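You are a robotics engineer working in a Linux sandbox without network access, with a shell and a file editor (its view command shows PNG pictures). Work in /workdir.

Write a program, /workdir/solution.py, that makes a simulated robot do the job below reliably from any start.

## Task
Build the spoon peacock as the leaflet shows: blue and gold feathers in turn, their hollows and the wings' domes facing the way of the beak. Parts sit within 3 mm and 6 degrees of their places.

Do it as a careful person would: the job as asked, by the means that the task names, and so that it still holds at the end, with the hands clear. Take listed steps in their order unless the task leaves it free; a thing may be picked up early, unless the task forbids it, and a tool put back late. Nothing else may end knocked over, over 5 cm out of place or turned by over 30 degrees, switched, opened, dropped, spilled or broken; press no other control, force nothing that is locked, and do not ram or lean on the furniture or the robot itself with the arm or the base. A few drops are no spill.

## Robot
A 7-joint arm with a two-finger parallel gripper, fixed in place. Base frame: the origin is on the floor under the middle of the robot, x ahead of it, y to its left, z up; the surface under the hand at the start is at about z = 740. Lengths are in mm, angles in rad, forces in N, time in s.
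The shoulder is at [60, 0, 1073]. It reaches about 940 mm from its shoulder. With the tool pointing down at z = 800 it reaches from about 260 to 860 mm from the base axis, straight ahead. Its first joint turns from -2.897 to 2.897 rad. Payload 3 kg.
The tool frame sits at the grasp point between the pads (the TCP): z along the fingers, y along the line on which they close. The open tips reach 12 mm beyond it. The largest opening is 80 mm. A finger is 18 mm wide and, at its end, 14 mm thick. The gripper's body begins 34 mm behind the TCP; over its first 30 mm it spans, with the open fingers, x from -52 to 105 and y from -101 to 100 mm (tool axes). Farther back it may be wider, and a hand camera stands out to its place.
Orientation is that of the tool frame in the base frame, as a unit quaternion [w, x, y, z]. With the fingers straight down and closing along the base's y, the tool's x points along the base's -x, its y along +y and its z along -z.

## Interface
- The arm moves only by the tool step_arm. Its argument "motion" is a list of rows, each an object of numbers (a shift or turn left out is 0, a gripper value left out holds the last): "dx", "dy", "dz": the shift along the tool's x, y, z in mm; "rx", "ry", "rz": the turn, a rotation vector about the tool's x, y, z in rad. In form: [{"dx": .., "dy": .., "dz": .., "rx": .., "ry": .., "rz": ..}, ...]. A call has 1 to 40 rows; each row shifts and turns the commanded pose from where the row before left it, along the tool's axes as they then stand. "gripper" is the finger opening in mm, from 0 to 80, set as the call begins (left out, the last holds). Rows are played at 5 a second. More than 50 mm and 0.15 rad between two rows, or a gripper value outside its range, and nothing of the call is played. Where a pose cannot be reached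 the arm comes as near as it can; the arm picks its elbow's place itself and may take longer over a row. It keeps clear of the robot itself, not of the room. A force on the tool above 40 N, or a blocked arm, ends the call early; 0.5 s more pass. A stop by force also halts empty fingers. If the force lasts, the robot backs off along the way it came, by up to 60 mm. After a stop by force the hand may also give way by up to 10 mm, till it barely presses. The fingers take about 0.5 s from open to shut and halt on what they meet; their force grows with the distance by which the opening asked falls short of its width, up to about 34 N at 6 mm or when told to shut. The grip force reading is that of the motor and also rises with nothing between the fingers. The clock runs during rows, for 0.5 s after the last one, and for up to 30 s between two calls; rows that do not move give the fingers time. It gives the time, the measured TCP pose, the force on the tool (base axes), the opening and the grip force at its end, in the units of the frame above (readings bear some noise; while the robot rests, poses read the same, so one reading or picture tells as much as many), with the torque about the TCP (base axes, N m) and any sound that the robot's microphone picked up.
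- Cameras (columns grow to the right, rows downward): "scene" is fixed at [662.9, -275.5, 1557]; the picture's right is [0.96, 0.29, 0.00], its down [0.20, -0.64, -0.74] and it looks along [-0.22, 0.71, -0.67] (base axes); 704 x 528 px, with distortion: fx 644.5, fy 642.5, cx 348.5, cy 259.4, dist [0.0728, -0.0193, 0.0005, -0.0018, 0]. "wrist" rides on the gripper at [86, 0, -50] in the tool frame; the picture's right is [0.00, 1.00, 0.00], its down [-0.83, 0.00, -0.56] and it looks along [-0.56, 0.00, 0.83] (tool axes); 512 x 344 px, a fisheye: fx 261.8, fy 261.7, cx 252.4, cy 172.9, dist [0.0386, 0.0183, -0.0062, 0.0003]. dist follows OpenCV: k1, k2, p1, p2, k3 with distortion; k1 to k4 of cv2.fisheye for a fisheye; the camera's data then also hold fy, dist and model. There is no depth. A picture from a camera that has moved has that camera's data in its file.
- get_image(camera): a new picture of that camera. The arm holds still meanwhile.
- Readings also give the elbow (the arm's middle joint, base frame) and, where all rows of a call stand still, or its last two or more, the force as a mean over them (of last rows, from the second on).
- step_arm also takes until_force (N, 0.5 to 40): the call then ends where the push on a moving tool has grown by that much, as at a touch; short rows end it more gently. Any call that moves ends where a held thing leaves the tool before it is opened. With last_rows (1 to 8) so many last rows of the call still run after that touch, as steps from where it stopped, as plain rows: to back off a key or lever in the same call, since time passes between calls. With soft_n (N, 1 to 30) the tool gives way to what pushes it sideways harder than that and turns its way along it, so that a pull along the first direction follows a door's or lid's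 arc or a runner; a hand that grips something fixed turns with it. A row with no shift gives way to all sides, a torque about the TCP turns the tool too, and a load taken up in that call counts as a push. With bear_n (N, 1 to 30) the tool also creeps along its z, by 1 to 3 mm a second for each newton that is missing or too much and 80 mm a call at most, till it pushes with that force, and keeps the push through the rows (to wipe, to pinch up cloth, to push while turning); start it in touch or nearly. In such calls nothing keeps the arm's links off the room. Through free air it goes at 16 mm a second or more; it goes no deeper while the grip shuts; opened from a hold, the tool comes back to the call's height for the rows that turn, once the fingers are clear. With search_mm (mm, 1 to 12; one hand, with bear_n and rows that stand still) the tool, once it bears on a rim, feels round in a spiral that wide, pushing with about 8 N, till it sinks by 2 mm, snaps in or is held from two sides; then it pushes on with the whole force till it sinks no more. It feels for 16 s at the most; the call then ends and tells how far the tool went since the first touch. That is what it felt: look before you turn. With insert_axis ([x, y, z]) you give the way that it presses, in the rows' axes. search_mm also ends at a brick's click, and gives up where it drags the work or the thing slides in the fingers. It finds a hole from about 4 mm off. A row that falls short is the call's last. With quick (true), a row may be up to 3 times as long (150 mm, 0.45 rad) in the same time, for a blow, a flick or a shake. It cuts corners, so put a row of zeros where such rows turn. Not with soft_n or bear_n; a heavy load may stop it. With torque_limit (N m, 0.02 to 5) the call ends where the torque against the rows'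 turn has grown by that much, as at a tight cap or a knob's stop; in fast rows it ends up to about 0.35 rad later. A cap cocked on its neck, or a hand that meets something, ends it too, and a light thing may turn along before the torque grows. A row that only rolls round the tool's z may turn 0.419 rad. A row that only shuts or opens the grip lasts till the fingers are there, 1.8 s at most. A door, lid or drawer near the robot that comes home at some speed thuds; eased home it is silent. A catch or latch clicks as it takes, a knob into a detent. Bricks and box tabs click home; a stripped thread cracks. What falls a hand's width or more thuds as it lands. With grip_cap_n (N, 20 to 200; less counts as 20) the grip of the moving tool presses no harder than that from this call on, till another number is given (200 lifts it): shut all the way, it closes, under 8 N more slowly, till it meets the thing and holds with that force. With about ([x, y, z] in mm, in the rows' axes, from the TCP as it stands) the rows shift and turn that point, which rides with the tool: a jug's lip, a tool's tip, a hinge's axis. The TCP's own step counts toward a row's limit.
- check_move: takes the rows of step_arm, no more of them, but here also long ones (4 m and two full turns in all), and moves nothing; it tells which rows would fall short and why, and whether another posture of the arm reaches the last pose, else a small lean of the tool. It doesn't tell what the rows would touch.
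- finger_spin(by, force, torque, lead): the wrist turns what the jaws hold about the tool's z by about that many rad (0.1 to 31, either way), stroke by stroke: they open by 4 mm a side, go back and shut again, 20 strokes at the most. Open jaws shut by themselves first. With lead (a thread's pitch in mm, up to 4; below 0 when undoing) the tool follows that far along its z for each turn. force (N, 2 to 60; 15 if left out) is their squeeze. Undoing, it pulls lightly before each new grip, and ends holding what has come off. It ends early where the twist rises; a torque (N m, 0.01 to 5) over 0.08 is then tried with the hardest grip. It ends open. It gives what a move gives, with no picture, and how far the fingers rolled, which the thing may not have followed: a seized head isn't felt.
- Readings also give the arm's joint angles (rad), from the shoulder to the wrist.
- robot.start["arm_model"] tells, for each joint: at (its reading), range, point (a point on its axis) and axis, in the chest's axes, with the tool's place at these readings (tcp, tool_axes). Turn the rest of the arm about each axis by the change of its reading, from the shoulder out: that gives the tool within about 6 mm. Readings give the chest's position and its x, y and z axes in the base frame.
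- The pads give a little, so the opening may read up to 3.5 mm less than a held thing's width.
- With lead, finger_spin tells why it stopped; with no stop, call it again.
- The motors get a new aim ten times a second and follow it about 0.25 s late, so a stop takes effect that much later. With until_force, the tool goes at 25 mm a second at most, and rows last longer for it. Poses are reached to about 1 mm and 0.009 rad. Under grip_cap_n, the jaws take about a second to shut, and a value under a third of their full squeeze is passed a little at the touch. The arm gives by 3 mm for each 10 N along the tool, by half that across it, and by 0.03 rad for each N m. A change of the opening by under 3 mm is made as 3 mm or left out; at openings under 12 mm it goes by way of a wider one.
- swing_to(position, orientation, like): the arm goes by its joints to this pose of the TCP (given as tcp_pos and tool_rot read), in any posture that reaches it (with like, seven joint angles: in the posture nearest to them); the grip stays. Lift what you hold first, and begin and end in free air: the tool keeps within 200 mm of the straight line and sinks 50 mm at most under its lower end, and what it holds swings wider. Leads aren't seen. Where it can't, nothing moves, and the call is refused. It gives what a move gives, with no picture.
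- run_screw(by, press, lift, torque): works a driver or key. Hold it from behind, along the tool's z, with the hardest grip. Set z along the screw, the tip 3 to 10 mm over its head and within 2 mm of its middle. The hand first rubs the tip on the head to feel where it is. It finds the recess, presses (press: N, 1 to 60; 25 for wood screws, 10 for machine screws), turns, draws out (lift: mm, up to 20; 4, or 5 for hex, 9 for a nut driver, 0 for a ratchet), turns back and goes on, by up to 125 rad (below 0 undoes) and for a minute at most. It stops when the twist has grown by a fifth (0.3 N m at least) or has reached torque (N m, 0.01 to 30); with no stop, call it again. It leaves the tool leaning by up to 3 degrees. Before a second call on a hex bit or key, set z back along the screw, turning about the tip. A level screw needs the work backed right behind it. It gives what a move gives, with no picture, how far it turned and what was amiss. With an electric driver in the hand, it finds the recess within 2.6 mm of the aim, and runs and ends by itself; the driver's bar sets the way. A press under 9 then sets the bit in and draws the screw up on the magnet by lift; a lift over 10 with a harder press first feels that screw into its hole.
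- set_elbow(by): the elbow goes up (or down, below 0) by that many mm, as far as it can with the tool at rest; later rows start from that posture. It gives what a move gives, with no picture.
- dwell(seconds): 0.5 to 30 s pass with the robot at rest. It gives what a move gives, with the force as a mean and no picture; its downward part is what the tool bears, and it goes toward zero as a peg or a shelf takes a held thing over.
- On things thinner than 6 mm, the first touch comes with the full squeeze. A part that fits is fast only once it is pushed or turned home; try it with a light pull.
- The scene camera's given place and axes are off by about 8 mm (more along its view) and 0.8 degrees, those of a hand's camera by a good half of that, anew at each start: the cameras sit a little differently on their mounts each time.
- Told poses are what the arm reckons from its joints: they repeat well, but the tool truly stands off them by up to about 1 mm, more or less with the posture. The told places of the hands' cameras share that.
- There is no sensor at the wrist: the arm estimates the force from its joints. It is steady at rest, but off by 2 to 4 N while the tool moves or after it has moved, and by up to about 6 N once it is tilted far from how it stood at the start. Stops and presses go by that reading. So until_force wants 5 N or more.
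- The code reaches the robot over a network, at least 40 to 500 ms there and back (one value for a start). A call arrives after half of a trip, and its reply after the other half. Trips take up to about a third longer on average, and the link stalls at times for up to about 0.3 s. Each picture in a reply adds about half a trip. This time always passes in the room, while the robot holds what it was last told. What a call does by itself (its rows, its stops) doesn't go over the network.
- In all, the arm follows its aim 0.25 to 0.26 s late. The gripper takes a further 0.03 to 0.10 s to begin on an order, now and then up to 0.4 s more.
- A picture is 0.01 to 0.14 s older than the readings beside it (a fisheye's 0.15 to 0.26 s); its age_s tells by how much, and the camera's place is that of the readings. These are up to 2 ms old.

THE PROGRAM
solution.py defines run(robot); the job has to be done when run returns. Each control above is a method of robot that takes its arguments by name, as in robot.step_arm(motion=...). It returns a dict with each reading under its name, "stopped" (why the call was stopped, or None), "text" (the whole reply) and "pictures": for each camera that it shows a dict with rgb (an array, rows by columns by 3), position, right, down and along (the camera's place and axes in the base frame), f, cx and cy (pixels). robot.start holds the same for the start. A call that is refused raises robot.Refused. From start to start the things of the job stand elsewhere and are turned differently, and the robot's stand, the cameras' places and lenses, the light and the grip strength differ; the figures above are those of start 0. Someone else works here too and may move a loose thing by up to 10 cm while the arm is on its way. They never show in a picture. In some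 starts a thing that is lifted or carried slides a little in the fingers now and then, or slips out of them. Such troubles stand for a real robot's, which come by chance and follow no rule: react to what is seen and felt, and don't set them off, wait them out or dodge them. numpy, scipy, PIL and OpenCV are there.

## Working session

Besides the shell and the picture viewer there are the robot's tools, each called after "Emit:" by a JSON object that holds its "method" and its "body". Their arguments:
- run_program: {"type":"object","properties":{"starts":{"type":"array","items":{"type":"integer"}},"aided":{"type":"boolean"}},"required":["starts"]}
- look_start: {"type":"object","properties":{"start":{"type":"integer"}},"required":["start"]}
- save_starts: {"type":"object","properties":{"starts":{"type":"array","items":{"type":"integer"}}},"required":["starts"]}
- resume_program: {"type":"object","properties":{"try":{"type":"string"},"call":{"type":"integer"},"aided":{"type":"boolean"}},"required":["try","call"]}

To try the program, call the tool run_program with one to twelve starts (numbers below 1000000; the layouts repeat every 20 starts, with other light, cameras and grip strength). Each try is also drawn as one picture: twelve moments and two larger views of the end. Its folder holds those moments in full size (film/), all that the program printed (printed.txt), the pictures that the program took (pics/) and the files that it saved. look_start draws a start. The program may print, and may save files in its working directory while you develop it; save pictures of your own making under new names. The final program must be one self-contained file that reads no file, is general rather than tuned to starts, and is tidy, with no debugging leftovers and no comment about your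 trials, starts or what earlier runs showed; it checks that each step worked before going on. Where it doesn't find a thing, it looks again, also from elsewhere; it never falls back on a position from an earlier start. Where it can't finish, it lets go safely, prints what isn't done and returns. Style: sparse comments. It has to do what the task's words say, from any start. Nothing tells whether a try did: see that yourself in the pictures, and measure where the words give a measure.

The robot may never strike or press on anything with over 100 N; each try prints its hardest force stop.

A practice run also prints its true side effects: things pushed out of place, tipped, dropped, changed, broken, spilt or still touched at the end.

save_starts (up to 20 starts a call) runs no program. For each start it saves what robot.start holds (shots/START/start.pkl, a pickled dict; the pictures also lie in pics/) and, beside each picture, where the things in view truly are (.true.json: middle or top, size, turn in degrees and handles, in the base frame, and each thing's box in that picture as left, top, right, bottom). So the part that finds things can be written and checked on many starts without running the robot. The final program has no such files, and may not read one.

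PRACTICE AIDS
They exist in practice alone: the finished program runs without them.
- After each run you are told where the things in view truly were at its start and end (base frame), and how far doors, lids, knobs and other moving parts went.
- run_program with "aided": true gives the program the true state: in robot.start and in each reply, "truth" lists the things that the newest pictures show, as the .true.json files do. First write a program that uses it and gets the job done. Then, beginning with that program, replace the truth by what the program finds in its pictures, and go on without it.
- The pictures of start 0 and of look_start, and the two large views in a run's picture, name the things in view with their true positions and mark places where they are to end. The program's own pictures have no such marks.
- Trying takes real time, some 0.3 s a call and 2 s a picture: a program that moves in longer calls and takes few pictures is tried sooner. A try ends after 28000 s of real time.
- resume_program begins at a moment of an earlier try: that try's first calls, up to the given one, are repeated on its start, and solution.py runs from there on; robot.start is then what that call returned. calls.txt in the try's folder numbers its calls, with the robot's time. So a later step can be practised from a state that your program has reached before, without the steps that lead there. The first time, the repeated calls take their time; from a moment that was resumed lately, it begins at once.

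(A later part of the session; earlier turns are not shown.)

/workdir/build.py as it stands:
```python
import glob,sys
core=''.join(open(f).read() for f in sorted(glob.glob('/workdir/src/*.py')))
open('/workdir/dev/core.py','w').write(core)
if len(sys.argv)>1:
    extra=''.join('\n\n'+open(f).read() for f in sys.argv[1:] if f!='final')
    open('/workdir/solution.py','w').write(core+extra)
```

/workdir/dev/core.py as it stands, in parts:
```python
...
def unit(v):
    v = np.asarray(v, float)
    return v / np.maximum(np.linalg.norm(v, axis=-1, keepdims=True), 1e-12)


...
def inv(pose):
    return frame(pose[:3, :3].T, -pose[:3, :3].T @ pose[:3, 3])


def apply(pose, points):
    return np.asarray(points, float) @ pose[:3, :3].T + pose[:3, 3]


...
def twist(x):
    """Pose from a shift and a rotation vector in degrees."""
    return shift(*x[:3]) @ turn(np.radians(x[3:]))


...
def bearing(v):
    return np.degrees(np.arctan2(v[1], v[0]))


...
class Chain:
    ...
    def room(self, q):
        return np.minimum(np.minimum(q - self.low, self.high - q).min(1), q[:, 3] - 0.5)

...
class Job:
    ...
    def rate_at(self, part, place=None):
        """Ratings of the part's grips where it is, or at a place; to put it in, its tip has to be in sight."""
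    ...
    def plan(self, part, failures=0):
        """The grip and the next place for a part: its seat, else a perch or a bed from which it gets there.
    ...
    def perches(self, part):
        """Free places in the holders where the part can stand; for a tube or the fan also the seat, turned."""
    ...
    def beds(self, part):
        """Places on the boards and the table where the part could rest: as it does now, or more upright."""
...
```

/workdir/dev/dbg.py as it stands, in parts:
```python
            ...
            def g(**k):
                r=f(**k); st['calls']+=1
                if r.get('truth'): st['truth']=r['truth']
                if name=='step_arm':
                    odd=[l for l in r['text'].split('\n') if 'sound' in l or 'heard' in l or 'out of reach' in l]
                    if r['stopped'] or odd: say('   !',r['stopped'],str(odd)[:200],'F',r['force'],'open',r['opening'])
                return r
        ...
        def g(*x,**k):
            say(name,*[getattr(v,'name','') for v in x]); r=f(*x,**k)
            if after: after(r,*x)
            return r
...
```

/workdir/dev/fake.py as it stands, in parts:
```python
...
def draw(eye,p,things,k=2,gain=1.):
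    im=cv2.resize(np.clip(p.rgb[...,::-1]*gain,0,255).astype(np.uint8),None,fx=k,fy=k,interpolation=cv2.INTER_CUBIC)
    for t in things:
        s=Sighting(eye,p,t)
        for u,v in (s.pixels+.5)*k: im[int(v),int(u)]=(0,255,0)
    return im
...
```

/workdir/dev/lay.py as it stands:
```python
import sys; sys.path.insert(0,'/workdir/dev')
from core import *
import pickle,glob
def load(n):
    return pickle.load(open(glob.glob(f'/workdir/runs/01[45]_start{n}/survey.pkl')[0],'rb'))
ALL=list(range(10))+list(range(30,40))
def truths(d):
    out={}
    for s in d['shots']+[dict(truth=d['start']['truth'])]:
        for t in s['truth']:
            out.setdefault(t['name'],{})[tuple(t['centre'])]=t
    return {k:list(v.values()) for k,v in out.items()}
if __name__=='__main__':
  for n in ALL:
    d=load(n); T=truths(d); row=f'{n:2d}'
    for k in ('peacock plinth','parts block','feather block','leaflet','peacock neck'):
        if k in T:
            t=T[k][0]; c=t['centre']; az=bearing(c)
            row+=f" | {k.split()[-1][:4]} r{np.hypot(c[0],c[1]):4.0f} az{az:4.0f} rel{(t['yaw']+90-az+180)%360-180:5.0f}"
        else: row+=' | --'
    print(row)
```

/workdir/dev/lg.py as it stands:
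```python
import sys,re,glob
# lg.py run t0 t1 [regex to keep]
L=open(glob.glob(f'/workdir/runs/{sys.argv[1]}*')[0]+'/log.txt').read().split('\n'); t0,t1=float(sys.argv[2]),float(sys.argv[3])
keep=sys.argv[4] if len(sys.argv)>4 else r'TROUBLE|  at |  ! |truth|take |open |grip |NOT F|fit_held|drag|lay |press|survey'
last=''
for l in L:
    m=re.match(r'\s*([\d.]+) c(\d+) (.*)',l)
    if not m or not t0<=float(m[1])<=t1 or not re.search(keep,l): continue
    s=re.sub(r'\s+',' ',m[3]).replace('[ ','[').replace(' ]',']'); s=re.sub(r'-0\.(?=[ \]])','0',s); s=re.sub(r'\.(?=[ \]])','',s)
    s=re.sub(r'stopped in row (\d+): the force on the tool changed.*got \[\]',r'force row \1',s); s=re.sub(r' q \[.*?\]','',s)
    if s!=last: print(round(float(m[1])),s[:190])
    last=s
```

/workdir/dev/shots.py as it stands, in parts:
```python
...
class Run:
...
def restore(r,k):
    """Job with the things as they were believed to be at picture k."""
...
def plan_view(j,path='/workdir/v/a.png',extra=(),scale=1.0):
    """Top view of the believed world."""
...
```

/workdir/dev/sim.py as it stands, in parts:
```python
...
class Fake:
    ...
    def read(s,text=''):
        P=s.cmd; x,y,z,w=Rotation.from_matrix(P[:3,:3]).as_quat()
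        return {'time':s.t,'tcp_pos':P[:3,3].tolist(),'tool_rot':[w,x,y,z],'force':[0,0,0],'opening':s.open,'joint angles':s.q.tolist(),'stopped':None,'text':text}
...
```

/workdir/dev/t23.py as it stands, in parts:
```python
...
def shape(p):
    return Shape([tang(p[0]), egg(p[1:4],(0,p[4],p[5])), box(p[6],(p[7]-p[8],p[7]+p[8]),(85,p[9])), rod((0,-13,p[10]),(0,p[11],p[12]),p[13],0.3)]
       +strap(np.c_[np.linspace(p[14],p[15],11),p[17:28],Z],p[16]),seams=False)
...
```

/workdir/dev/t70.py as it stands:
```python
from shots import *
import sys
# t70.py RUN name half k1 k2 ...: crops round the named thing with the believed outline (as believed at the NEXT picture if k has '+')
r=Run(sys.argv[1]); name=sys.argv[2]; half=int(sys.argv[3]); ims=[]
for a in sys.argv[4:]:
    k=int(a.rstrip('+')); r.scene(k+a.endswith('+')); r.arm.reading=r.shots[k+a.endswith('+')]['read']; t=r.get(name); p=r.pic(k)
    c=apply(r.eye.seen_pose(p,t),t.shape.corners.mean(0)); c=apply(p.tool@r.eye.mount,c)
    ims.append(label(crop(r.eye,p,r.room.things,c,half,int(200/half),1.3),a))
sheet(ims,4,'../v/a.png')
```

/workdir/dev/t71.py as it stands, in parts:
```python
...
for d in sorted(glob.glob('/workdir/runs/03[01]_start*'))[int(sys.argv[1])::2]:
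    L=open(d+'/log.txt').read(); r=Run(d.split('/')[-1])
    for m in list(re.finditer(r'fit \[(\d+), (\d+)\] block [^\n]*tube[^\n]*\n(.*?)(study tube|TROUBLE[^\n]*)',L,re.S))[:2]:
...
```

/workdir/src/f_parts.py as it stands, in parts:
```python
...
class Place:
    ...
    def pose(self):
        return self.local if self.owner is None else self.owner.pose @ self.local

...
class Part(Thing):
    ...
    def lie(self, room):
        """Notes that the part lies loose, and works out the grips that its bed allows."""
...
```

View /workdir/v/a.png

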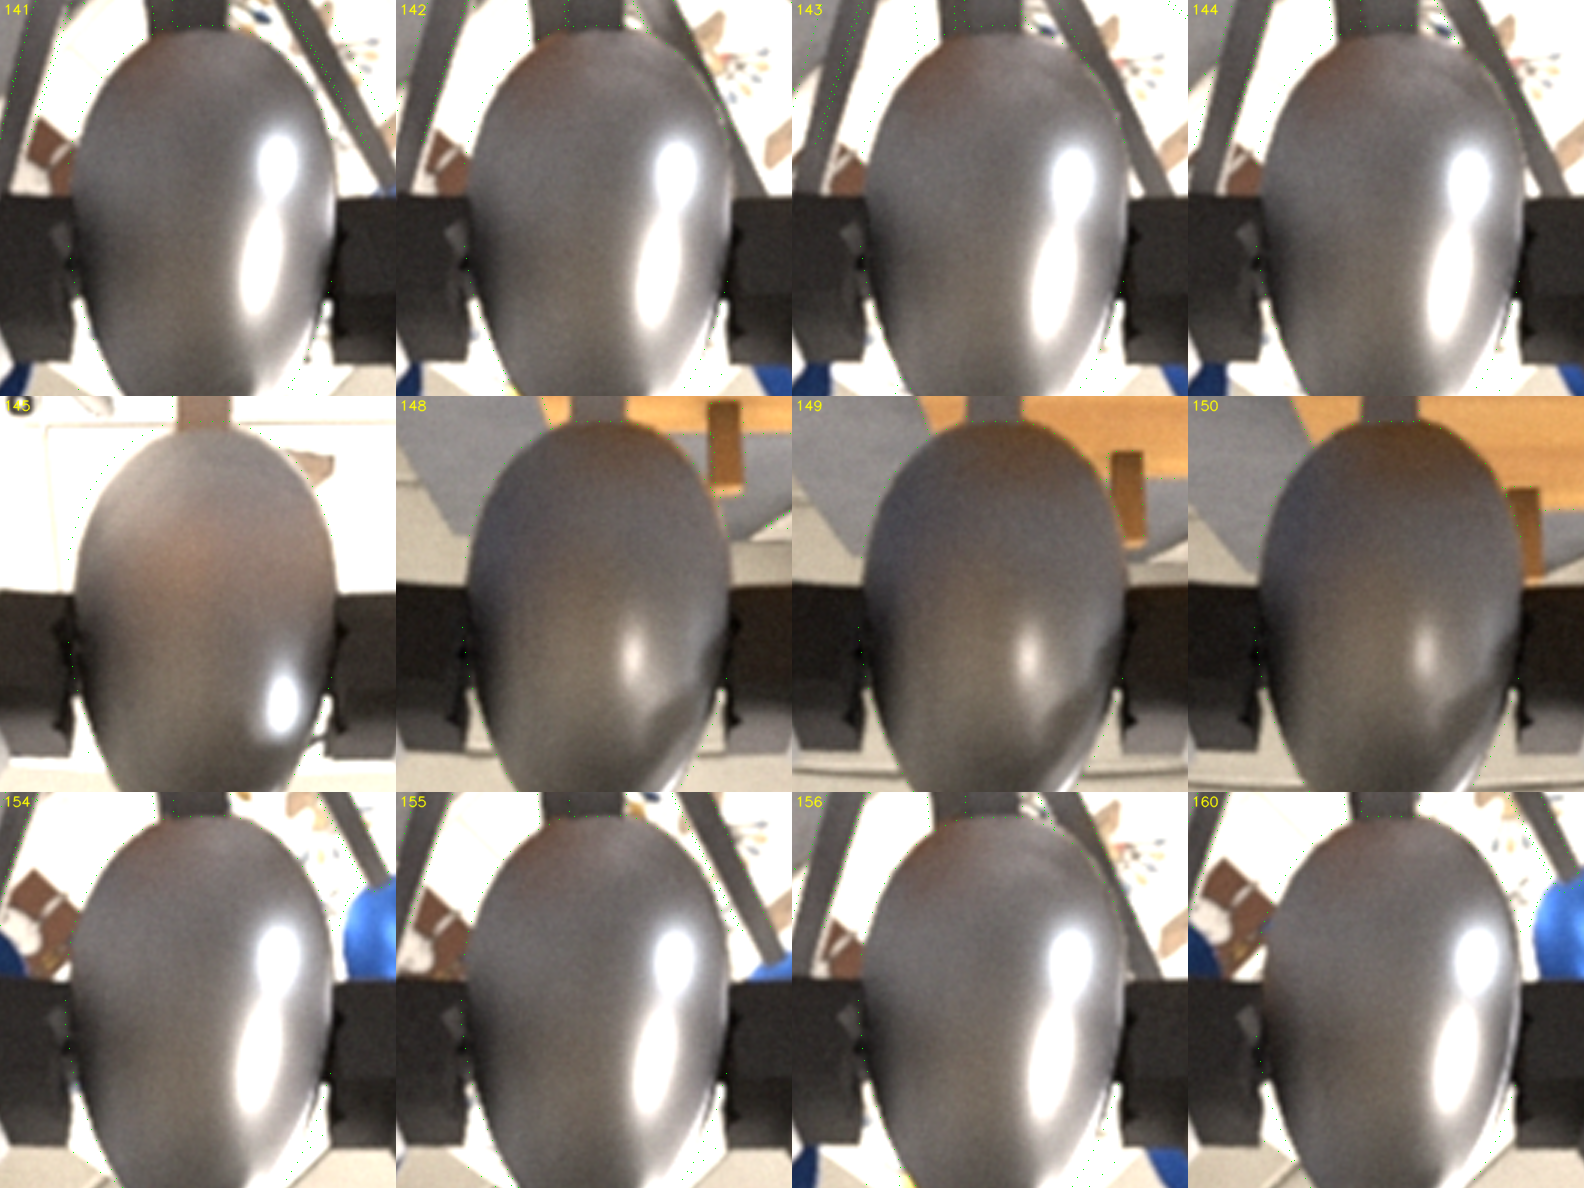

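```bash
cd /workdir/dev; sed -i 's/t.shape.corners.mean(0)); c=apply/(0,0,8) if len(name)>4 and name[-1]=="." or TIP else t.shape.corners.mean(0)); c=apply/; s/^import sys/import sys,os; TIP=os.environ.get("TIP")/' t70.py; sed -i 's/im\[int(v),int(u)\]=(0,255,0)/im[int(v):int(v)+2,int(u):int(u)+2]=(0,255,0)/' fake.py; TIP=1 python t70.py 031_start116 wing 40 134 135 136 139+ 141 142 143 144 147+ 155 156 160
```

```text
(no output)
```

View /workdir/v/a.png

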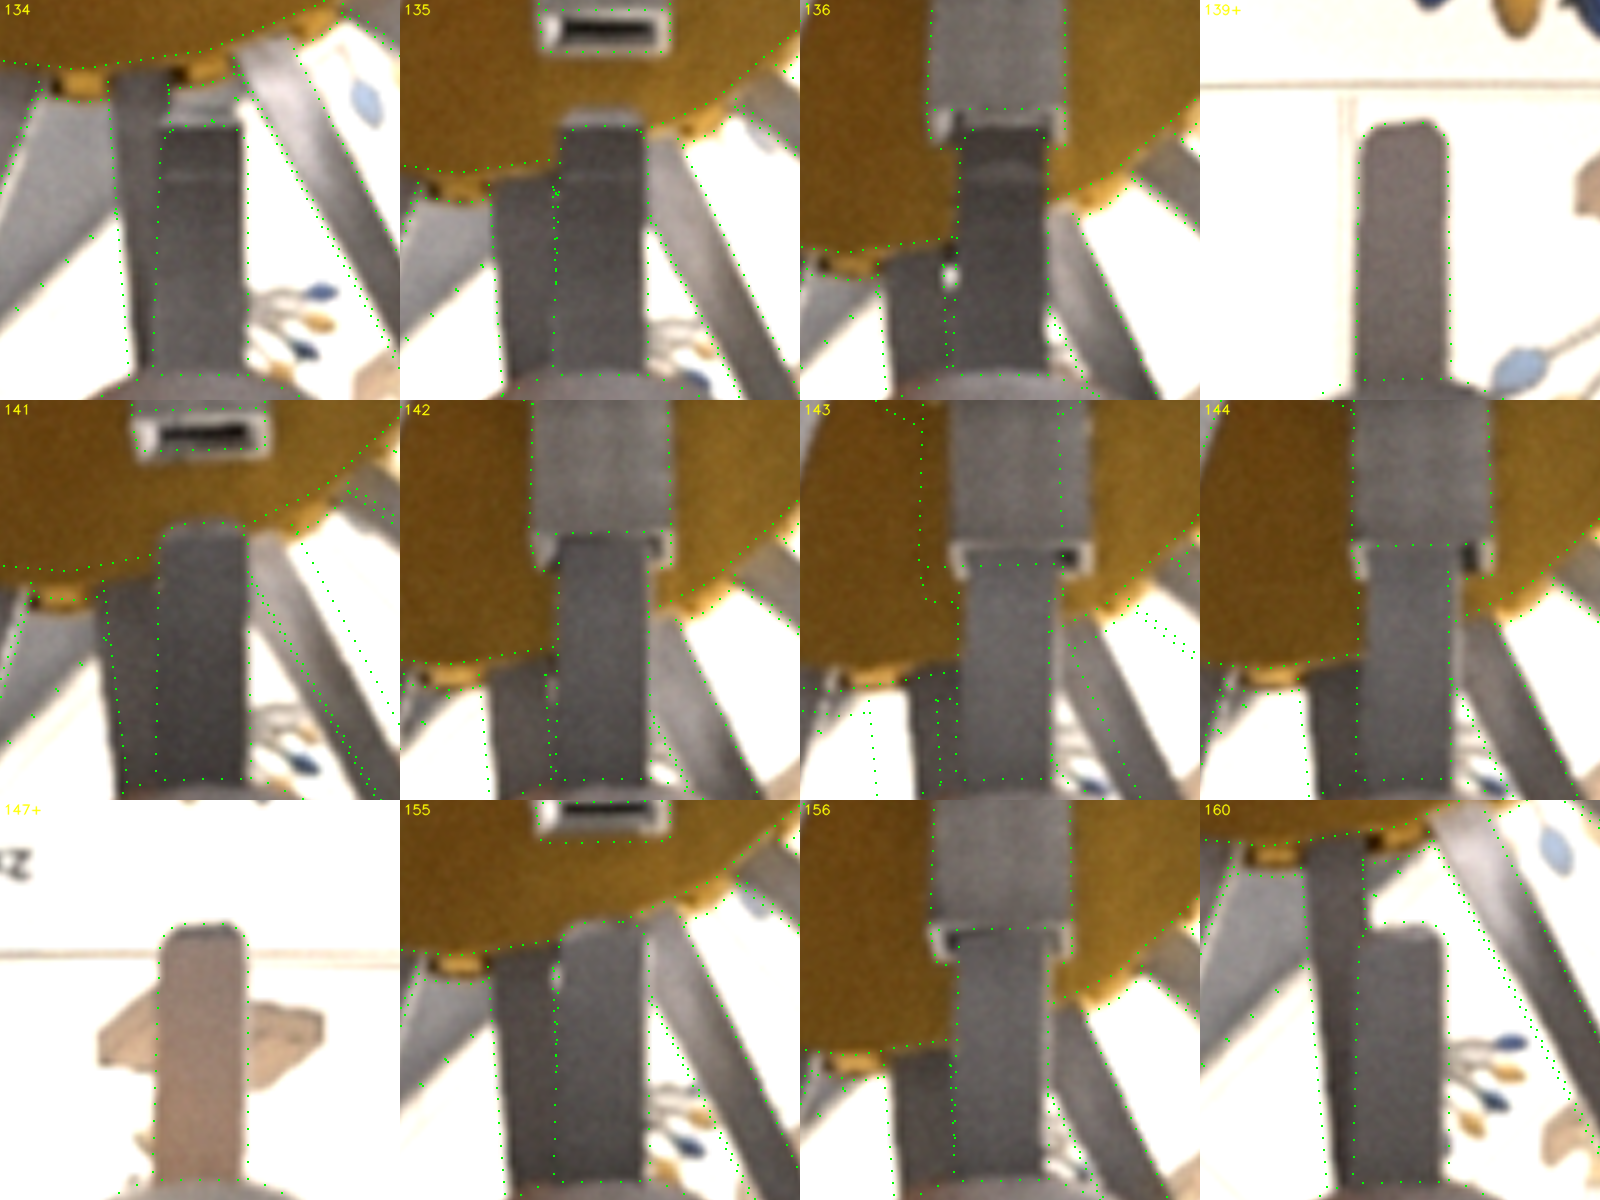

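```bash
cd /workdir; python build.py; cd dev; cat > t72.py <<'E'
from shots import *
import sys
np.set_printoptions(precision=2,suppress=True,linewidth=200)
r=Run('031_start116'); L=open(glob.glob('/workdir/runs/031_start116')[0]+'/log.txt').read()
import re
poses=[np.array(re.sub(r'(?<=\d)-',' -',m).split(),float) for m in re.findall(r'\d    \[([^\]]*)\] truth [^\n]*\n[^\n]*plan wing[^\n]*\n[^\n]*grip none',L)]
ks=[int(m) for m in re.findall(r'lying (\d+) [^\n]*\n[^\n]*\n[^\n]*plan wing[^\n]*\n[^\n]*grip none',L)]
ims=[]
for k,x in list(zip(ks,poses[-len(ks):])):
    j=restore(r,k); p=[q for q in j.parts if q.kind=='wing' and q not in j.room.things][0]; p.parent=None; p.local=twist(x); p.lie(j.room); j.room.things.append(p)
    here=j.rate_at(p); print(k,x[:3],len(p.grips),here[4:],[ (round(g.pose[2,3]),g.low) for g in p.grips[4:]][:3])
    if k in (171,174,250): ims.append(plan_view(j,scale=.7))
h=max(i.shape[0] for i in ims); cv2.imwrite('../v/a.png',np.hstack([cv2.copyMakeBorder(i,0,h-i.shape[0],0,5,0) for i in ims]))
E
python t72.py
```

```text
171 [750.  183.2 762.1] 18 [0.   0.   0.   0.   0.   0.   0.26 0.37 0.   0.   0.38 0.   0.   0.  ] [(60, False), (22, np.True_), (20, np.True_)]
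174 [671.3 256.6 762.9] 16 [0.   0.36 0.   0.   0.   0.   0.   0.   0.38 0.4  0.   0.  ] [(60, False), (18, np.True_), (21, np.True_)]
177 [738.3 262.1 762.4] 18 [0.   0.5  0.   0.   0.   0.   0.3  0.35 0.35 0.   0.37 0.   0.   0.  ] [(60, False), (22, np.True_), (20, np.True_)]
180 [674.6 257.2 762.3] 17 [0.   0.   0.3  0.   0.   0.   0.   0.   0.   0.38 0.36 0.   0.  ] [(60, False), (20, np.True_), (18, np.True_)]
183 [735.3 233.1 763.2] 16 [0.   0.   0.   0.   0.27 0.36 0.   0.   0.37 0.   0.   0.  ] [(60, False), (18, np.True_), (22, np.True_)]
186 [762.2 176.5 761.5] 18 [0.   0.51 0.   0.   0.   0.   0.23 0.35 0.   0.   0.37 0.   0.   0.  ] [(60, False), (22, np.True_), (20, np.True_)]
189 [726.3 122.6 762.1] 15 [0.   0.   0.18 0.   0.   0.   0.38 0.   0.   0.   0.  ] [(60, False), (20, np.True_), (18, np.True_)]
192 [753.5 135.4 761.4] 18 [0.   0.   0.   0.   0.   0.   0.   0.   0.38 0.   0.   0.   0.   0.  ] [(60, False), (22, np.True_), (20, np.True_)]
195 [730.  113.3 761.9] 14 [0.   0.   0.   0.   0.   0.5  0.55 0.   0.   0.  ] [(60, False), (18, np.True_), (22, np.True_)]
198 [766.7 154.6 761.3] 18 [0.   0.42 0.   0.   0.   0.   0.1  0.   0.   0.   0.38 0.   0.   0.  ] [(60, False), (22, np.True_), (20, np.True_)]
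241 [744.9 127.5 740.7] 11 [0.   0.   0.08 0.37 0.37 0.37 0.  ] [(60, False), (22, np.True_), (15, np.True_)]
244 [741.2 117.5 741.6] 11 [0.   0.   0.08 0.37 0.37 0.37 0.07] [(60, False), (21, np.True_), (15, np.True_)]
247 [737.5 108.8 742.6] 19 [0.   0.34 0.45 0.45 0.   0.   0.   0.11 0.3  0.37 0.37 0.37 0.2  0.   0.  ] [(60, False), (25, np.True_), (22, np.True_)]
250 [678.5 137.5 742.8] 16 [0.   0.39 0.44 0.44 0.   0.14 0.34 0.37 0.37 0.37 0.   0.  ] [(60, False), (25, np.True_), (22, np.True_)]
253 [701.4 114.2 742.3] 7 [0.   0.12 0.37] [(60, False), (12, np.True_), (12, np.True_)]
290 [546.3 316.  742.7] 18 [0. 0. 0. 0. 0. 0. 0. 0. 0. 0. 0. 0. 0. 0.] [(60, False), (22, np.True_), (20, np.True_)]
```

View /workdir/v/a.png

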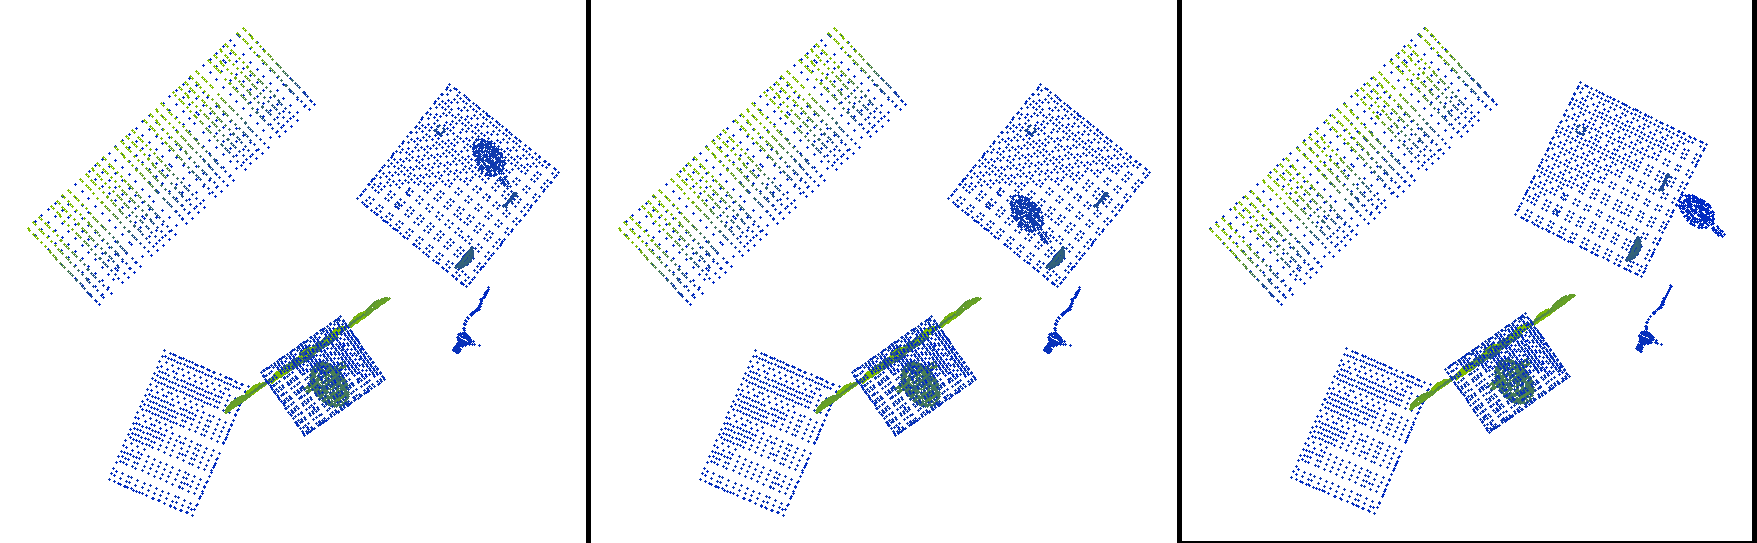

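```bash
cd /workdir/dev; cat >> t72.py <<'E'
for k,x in list(zip(ks,poses[-len(ks):])):
    if k not in (171,247,290): continue
    j=restore(r,k); p=[q for q in j.parts if q.kind=='wing' and q not in j.room.things][0]; p.parent=None; p.local=twist(x); p.lie(j.room); j.room.things.append(p)
    here=j.rate_at(p); direct=j.rate_at(p,p.seat); per=np.max([j.rate_at(p,pl) for pl in j.perches(p)],axis=0); B=j.beds(p); bed=np.max([j.rate_at(p,pl) for pl in B],axis=0)
    print(k,len(B),p.seat.local[:3,3])
    for i,g in enumerate(p.grips): print(' ',i,g.pose[:3,3],round(g.width,1),'down',g.pose[:3,2],'cam',g.pose[:3,0],'sight',unit(apply(inv(g.pose@j.eye.mount),p.tip))[1].round(2),np.array([here[i],direct[i],per[i],bed[i]]))
E
python t72.py | tail -n +17 | cut -c1-170; cd ..; python dev/lg.py 031_start116 1696 2000 'TROUBLE|  at |  ! |truth|take |open |grip |fit_held|lay |press|survey|lying' | cut -c1-150 | head -50
```

```text
171 55 [-16.28  12.1   50.48]
  0 [ 0. -1. 60.] 34.6 down [-0.    0.5  -0.87] cam [ 0.   -0.87 -0.5 ] sight -0.11 [0.   1.   0.93 0.  ]
  1 [ 0. -1. 60.] 34.6 down [-0.    0.64 -0.77] cam [ 0.   -0.77 -0.64] sight -0.16 [0.   0.89 0.8  0.  ]
  2 [ 0.  -1.  62.5] 34 down [-0.    0.37 -0.93] cam [ 0.   -0.93 -0.37] sight -0.09 [0.   0.8  0.91 0.  ]
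  3 [ 0.  -3.7 60. ] 8.5 down [ 0. -0. -1.] cam [1. 0. 0.] sight 0.04 [0. 0. 1. 0.]
  4 [ 0.  -3.7 60. ] 8.5 down [ 0.  0. -1.] cam [-1.  0.  0.] sight 0.04 [0. 0. 1. 0.]
  5 [  0.   -15.02  21.79] 8.0 down [-0.    0.78  0.63] cam [-0.   -0.63  0.78] sight 0.51 [0.   0.   0.   0.58]
  6 [  0.   -14.84  19.67] 8.0 down [-0.    0.68  0.73] cam [-0.   -0.73  0.68] sight 0.51 [0.   0.   0.   0.58]
  7 [  0.   -14.53  18.17] 8.0 down [ 0.    0.91 -0.4 ] cam [ 0.   -0.4  -0.91] sight 0.18 [0.   0.17 0.   0.63]
  8 [  0.   -15.01  21.6 ] 8.0 down [ 0.   0.8 -0.6] cam [ 0.  -0.6 -0.8] sight 0.17 [0.   0.45 0.   0.61]
  9 [  0.   -14.92  23.73] 8.0 down [ 0.    0.71 -0.71] cam [ 0.   -0.71 -0.71] sight 0.17 [0.   0.61 0.   0.65]
  10 [  0.   -11.51  11.77] 8.0 down [0.   1.   0.02] cam [-0.   -0.02  1.  ] sight 0.37 [0.26 0.   0.   0.47]
  11 [  0.   -14.47  15.25] 8.0 down [-0.    0.9   0.44] cam [ 0.   -0.44  0.9 ] sight 0.43 [0.37 0.   0.   0.47]
  12 [  0.   -14.81  11.8 ] 8.0 down [-0.    0.78  0.63] cam [-0.   -0.63  0.78] sight 0.44 [0.   0.   0.   0.47]
  13 [ -0.   -14.64   9.67] 8.0 down [-0.    0.68  0.73] cam [-0.   -0.73  0.68] sight 0.44 [0.   0.   0.   0.47]
  14 [ -0.   -11.51  11.77] 8.0 down [0.   1.   0.02] cam [ 0.    0.02 -1.  ] sight 0.24 [0.38 0.   0.   0.47]
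  15 [  0.   -14.33   8.17] 8.0 down [ 0.    0.91 -0.4 ] cam [ 0.   -0.4  -0.91] sight 0.26 [0.   0.   0.   0.47]
  16 [  0.   -14.81  11.6 ] 8.0 down [ 0.   0.8 -0.6] cam [ 0.  -0.6 -0.8] sight 0.26 [0.   0.   0.   0.47]
  17 [  0.   -14.72  13.74] 8.0 down [ 0.    0.71 -0.71] cam [ 0.   -0.71 -0.71] sight 0.25 [0.   0.39 0.   0.47]
247 55 [-16.28  12.1   50.48]
  0 [ 0. -1. 60.] 34.6 down [-0.    0.5  -0.87] cam [ 0.   -0.87 -0.5 ] sight -0.11 [0.   1.   0.93 0.  ]
  1 [ 0. -1. 60.] 34.6 down [-0.    0.64 -0.77] cam [ 0.   -0.77 -0.64] sight -0.16 [0.   0.89 0.8  0.  ]
  2 [ 0.  -1.  62.5] 34 down [-0.    0.37 -0.93] cam [ 0.   -0.93 -0.37] sight -0.09 [0.   0.8  0.91 0.  ]
  3 [ 0.  -3.7 60. ] 8.5 down [ 0. -0. -1.] cam [1. 0. 0.] sight 0.04 [0. 0. 1. 0.]
  4 [ 0.  -3.7 60. ] 8.5 down [ 0.  0. -1.] cam [-1.  0.  0.] sight 0.04 [0. 0. 1. 0.]
  5 [  0.   -15.79  25.09] 8.0 down [0.   0.89 0.45] cam [ 0.   -0.45  0.89] sight 0.48 [0.34 0.   0.   0.63]
  6 [  0.   -16.11  21.64] 8.0 down [0.   0.77 0.64] cam [ 0.   -0.64  0.77] sight 0.5 [0.45 0.   0.   0.64]
  7 [  0.   -15.91  19.51] 8.0 down [0.   0.67 0.74] cam [ 0.   -0.74  0.67] sight 0.51 [0.45 0.   0.   0.63]
  8 [ -0.   -15.59  18.01] 8.0 down [ 0.    0.92 -0.4 ] cam [ 0.   -0.4  -0.92] sight 0.18 [0.   0.16 0.   0.63]
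  9 [  0.   -16.1   21.44] 8.0 down [ 0.    0.81 -0.59] cam [ 0.   -0.59 -0.81] sight 0.17 [0.   0.43 0.   0.67]
  10 [  0.   -16.03  23.57] 8.0 down [ 0.    0.71 -0.7 ] cam [ 0.   -0.7  -0.71] sight 0.17 [0.   0.62 0.   0.69]
  11 [  0.   -12.52  11.64] 8.0 down [0.   1.   0.03] cam [ 0.   -0.03  1.  ] sight 0.36 [0.11 0.   0.   0.51]
  12 [ -0.   -15.51  15.1 ] 8.0 down [0.   0.89 0.45] cam [ 0.   -0.45  0.89] sight 0.43 [0.3  0.   0.   0.53]
  13 [  0.   -15.82  11.64] 8.0 down [0.   0.77 0.64] cam [ 0.   -0.64  0.77] sight 0.44 [0.37 0.   0.   0.53]
  14 [  0.   -15.63   9.52] 8.0 down [0.   0.67 0.74] cam [ 0.   -0.74  0.67] sight 0.44 [0.37 0.   0.   0.53]
  15 [  0.   -12.52  11.64] 8.0 down [0.   1.   0.03] cam [ 0.    0.03 -1.  ] sight 0.23 [0.37 0.   0.   0.51]
  16 [  0.   -15.3    8.02] 8.0 down [ 0.    0.92 -0.4 ] cam [ 0.   -0.4  -0.92] sight 0.26 [0.2  0.   0.   0.52]
  17 [  0.   -15.82  11.45] 8.0 down [ 0.    0.81 -0.59] cam [ 0.   -0.59 -0.81] sight 0.25 [0.   0.   0.   0.52]
  18 [  0.   -15.74  13.58] 8.0 down [ 0.    0.71 -0.7 ] cam [ 0.   -0.7  -0.71] sight 0.25 [0.   0.38 0.   0.52]
290 55 [-16.28  12.1   50.48]
  0 [ 0. -1. 60.] 34.6 down [-0.    0.5  -0.87] cam [ 0.   -0.87 -0.5 ] sight -0.11 [0.   1.   0.93 0.  ]
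  1 [ 0. -1. 60.] 34.6 down [-0.    0.64 -0.77] cam [ 0.   -0.77 -0.64] sight -0.16 [0.   0.89 0.8  0.  ]
  2 [ 0.  -1.  62.5] 34 down [-0.    0.37 -0.93] cam [ 0.   -0.93 -0.37] sight -0.09 [0.   0.91 0.91 0.  ]
  3 [ 0.  -3.7 60. ] 8.5 down [ 0. -0. -1.] cam [1. 0. 0.] sight 0.04 [0. 0. 1. 0.]
  4 [ 0.  -3.7 60. ] 8.5 down [ 0.  0. -1.] cam [-1.  0.  0.] sight 0.04 [0. 0. 1. 0.]
  5 [  0.   -14.95  21.89] 8.0 down [-0.    0.78  0.63] cam [-0.   -0.63  0.78] sight 0.51 [0.   0.   0.   0.58]
  6 [  0.   -14.79  19.76] 8.0 down [-0.    0.68  0.73] cam [ 0.   -0.73  0.68] sight 0.51 [0.   0.   0.   0.58]
  7 [  0.   -14.49  18.26] 8.0 down [ 0.    0.91 -0.41] cam [ 0.   -0.41 -0.91] sight 0.18 [0.   0.18 0.   0.56]
  8 [  0.   -14.95  21.7 ] 8.0 down [ 0.   0.8 -0.6] cam [ 0.  -0.6 -0.8] sight 0.17 [0.   0.45 0.   0.65]
  9 [ -0.   -14.85  23.83] 8.0 down [ 0.    0.7  -0.71] cam [ 0.   -0.71 -0.7 ] sight 0.17 [0.   0.61 0.   0.65]
  10 [ -0.   -11.51  11.84] 8.0 down [-0.    1.    0.01] cam [-0.   -0.01  1.  ] sight 0.37 [0.   0.   0.   0.47]
  11 [  0.   -14.45  15.34] 8.0 down [-0.    0.9   0.43] cam [-0.   -0.43  0.9 ] sight 0.43 [0.   0.   0.   0.49]
  12 [  0.   -14.82  11.9 ] 8.0 down [-0.    0.78  0.63] cam [-0.   -0.63  0.78] sight 0.44 [0.   0.   0.   0.49]
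  13 [  0.   -14.65   9.77] 8.0 down [-0.    0.68  0.73] cam [ 0.   -0.73  0.68] sight 0.44 [0.   0.   0.   0.49]
  14 [  0.   -11.51  11.84] 8.0 down [-0.    1.    0.01] cam [ 0.    0.01 -1.  ] sight 0.24 [0.   0.   0.   0.47]
  15 [  0.   -14.35   8.27] 8.0 down [ 0.    0.91 -0.41] cam [ 0.   -0.41 -0.91] sight 0.26 [0.   0.   0.   0.49]
  16 [  0.   -14.81  11.7 ] 8.0 down [ 0.   0.8 -0.6] cam [ 0.  -0.6 -0.8] sight 0.25 [0.   0.   0.   0.49]
  17 [  0.   -14.71  13.83] 8.0 down [ 0.    0.7  -0.71] cam [ 0.   -0.71 -0.7 ] sight 0.25 [0.   0.39 0.   0.49]
1696 TROUBLE Trouble the wing did not go in ['advance', 'insert'] [503.2 383.4 900.6]
1705  fit_held 0.29
1705  truth [-12.5 266.8 236.3] off [0.2 0.2 -0.7] tilt 18 vs 11.5 open 6.7 vs grip [0.4 0 0.9 -1.2 -2.5 0.2]
1705  grip 18 to body [16.3 12.1 50.5 0 45 0]
1718  at [0 -0.5 10.3 0.3 -0.1 0] F [0 2.4 0.3]
1719  at [0.2 -1.7 -0.6 1.2 0 1] F [0.6 1.8 0.3]
1739  [-0.1 0.2 -1.5 -3.8 -3.2 0.2] truth [128 15.5 6.2] off [155 22.2 -44.7] tilt 90 vs 41.6
1739 TROUBLE Trouble the wing is not where it was put ['advance'] [472.5 444 1024.8]
1757  [0.1 -0.1 -1.3 4.2 1.1 1.7] truth [127.6 15.6 6.5] off [-155.6 -11.5 -40.1] tilt 90 vs 43.3
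1788  lying 290 [571.3 357.9 743] 0.98 [0 -1 0] truth [127.6 15.6 6.5] off [0.1 0.7 0.1] tilt 90 vs 90.8
1788  [546.3 316 742.7 -88.9 23.3 -26.8] truth [127.6 15.6 6.5] off [0.1 0.7 0.1] tilt 90 vs 90.8
1788  grip none
1788 TROUBLE Trouble the wing lies out of the hand's reach ['advance', 'make_room', 'rake', 'raking'] [551.1 364.3 988.4]
1788  grip none
1788 take plinth 
1809  open 12.6 err [-0.1 0 -0.3 0 -0.1 0] F [0.8 -0.4 0.3]
1821  truth [0.8 -0.2 41] off [0.8 -0.2 1] tilt 0 vs 0.0
1832  lying 297 [571.8 357.3 744] 0.91 [0 -1 0] truth [127.2 -16.8 6] off [0.4 0 -0.4] tilt 90 vs 91.0
1832  [546.3 316.7 742.2 -89 23.6 -26.5] truth [127.2 -16.8 6] off [0.4 0 -0.4] tilt 90 vs 91.0
1832  grip 14 to None [782.6 282.1 763.9 -59.3 -83 83]
1832 take wing 
1852  ! force row 7 F [0.1, -0.2, 1.7] open 20.6
1856  open 6.7 err [0 0 -0.7 0 0 0] F [0.5 0.3 1.1]
1857 lay wing 
1888  lying 302 [736.4 264.8 763] 1.05 [0 -1 0] truth [314.7 33.6 26] off [-0.1 -0.5 1.5] tilt 90 vs 90.2
1888  [783.2 281 761 -60 -82.9 83.5] truth [314.7 33.6 26] off [-0.1 -0.5 1.5] tilt 90 vs 90.2
1888  grip 7 to None [435.9 637.6 763.9 -79.7 -49.7 49.7]
1888 take wing 
1907  ! force row 9 F [-0.2, 0.1, 1.1] open 20.8
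1912  open 6.7 err [0.1 0 -0.4 0 0 0] F [0 0.2 0.5]
1913 lay wing 
```

```bash
cd /workdir/dev; python - <<'E'
src=open('t72.py').read().split("ims=[]")[0]; exec(src)
for k,x in list(zip(ks,poses[-len(ks):])):
    if k not in (171,180,247,250): continue
    j=restore(r,k); W=[q for q in j.parts if q.kind=='wing']; p=[q for q in W if q not in j.room.things][0]; W[0].seat,W[1].seat=W[1].seat,W[0].seat
    p.parent=None; p.local=twist(x); p.lie(j.room); j.room.things.append(p)
    here=j.rate_at(p); direct=j.rate_at(p,p.seat); B=j.beds(p); R=np.array([j.rate_at(p,pl) for pl in B])
    print(k,p.seat.local[:3,3],j.plan(p)); print(here,direct,R.max(0),sep='\n')
    print([ (b.pose[:2,3].round(),round(bearing(b.pose[:,2])-bearing(b.pose[:2,3]))) for b,m in zip(B,R) if (m*direct).any()])
    print([ (b.pose[:2,3].round(),round(bearing(b.pose[:,2])-bearing(b.pose[:2,3]))) for b,m in zip(B,R) if (m*here).any()][:12])
E
```

```text
171 [16.28 12.1  50.48] None
[0.   0.   0.   0.   0.   0.   0.   0.   0.   0.   0.26 0.37 0.   0.   0.38 0.   0.   0.  ]
[1.   0.89 0.68 0.   0.   0.   0.   0.   0.   0.   0.   0.   0.   0.   0.   0.   0.   0.  ]
[0.   0.   0.   0.   0.   0.58 0.58 0.63 0.61 0.65 0.47 0.47 0.47 0.47 0.47 0.47 0.47 0.47]
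[]
[(array([425., 687.]), -187), (array([394., 696.]), -144), (array([367., 681.]), -101), (array([358., 651.]), -55), (array([772., 235.]), -191), (array([757., 262.]), -148), (array([700., 256.]), -59), (array([691., 226.]), -12), (array([737., 261.]), 32), (array([803., 297.]), -194), (array([788., 325.]), -151), (array([722., 288.]), -16)]
180 [16.28 12.1  50.48] None
[0.   0.   0.   0.   0.   0.   0.3  0.   0.   0.   0.   0.   0.   0.38 0.36 0.   0.  ]
[1.   0.89 0.68 0.   0.   0.   0.   0.   0.   0.   0.   0.   0.   0.   0.   0.   0.  ]
[0.   0.   0.   0.   0.   0.56 0.61 0.6  0.63 0.45 0.45 0.45 0.45 0.45 0.45 0.45 0.45]
[]
[(array([403., 615.]), 39), (array([431., 630.]), 85), (array([440., 660.]), -230), (array([425., 687.]), -187), (array([394., 696.]), -144), (array([367., 681.]), -101), (array([358., 651.]), -55), (array([706., 198.]), 35), (array([763., 205.]), 126), (array([772., 235.]), -191), (array([757., 262.]), -148), (array([700., 256.]), -59)]
247 [16.28 12.1  50.48] None
[0.   0.   0.   0.   0.   0.34 0.45 0.45 0.   0.   0.   0.11 0.3  0.37 0.37 0.37 0.2  0.   0.  ]
[1.   0.89 0.68 0.   0.   0.   0.   0.   0.   0.   0.   0.   0.   0.   0.   0.   0.   0.   0.  ]
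[0.   0.   0.   0.   0.   0.63 0.64 0.63 0.63 0.67 0.69 0.51 0.53 0.53 0.53 0.51 0.52 0.52 0.52]
[]
[(array([436., 638.]), 98), (array([417., 693.]), -175), (array([362., 674.]), -88), (array([360., 642.]), -42), (array([783., 282.]), -181), (array([762., 306.]), -138), (array([707., 287.]), -48), (array([705., 256.]), -1), (array([742., 300.]), 42), (array([778., 373.]), -142), (array([721., 323.]), -5), (array([524., 309.]), 33)]
250 [16.28 12.1  50.48] None
[0.   0.   0.   0.   0.   0.39 0.44 0.44 0.   0.14 0.34 0.37 0.37 0.37 0.   0.  ]
[1.   0.89 0.68 0.   0.   0.   0.   0.   0.   0.   0.   0.   0.   0.   0.   0.  ]
[0.   0.   0.   0.   0.   0.69 0.69 0.69 0.7  0.56 0.57 0.57 0.56 0.56 0.56 0.56]
[]
[(array([436., 638.]), 98), (array([417., 693.]), -175), (array([362., 674.]), -88), (array([360., 642.]), -42), (array([726., 232.]), 46), (array([781., 251.]), 136), (array([783., 282.]), -181), (array([762., 306.]), -138), (array([707., 287.]), -48), (array([705., 256.]), -1), (array([742., 300.]), 42), (array([778., 373.]), -142)]
```

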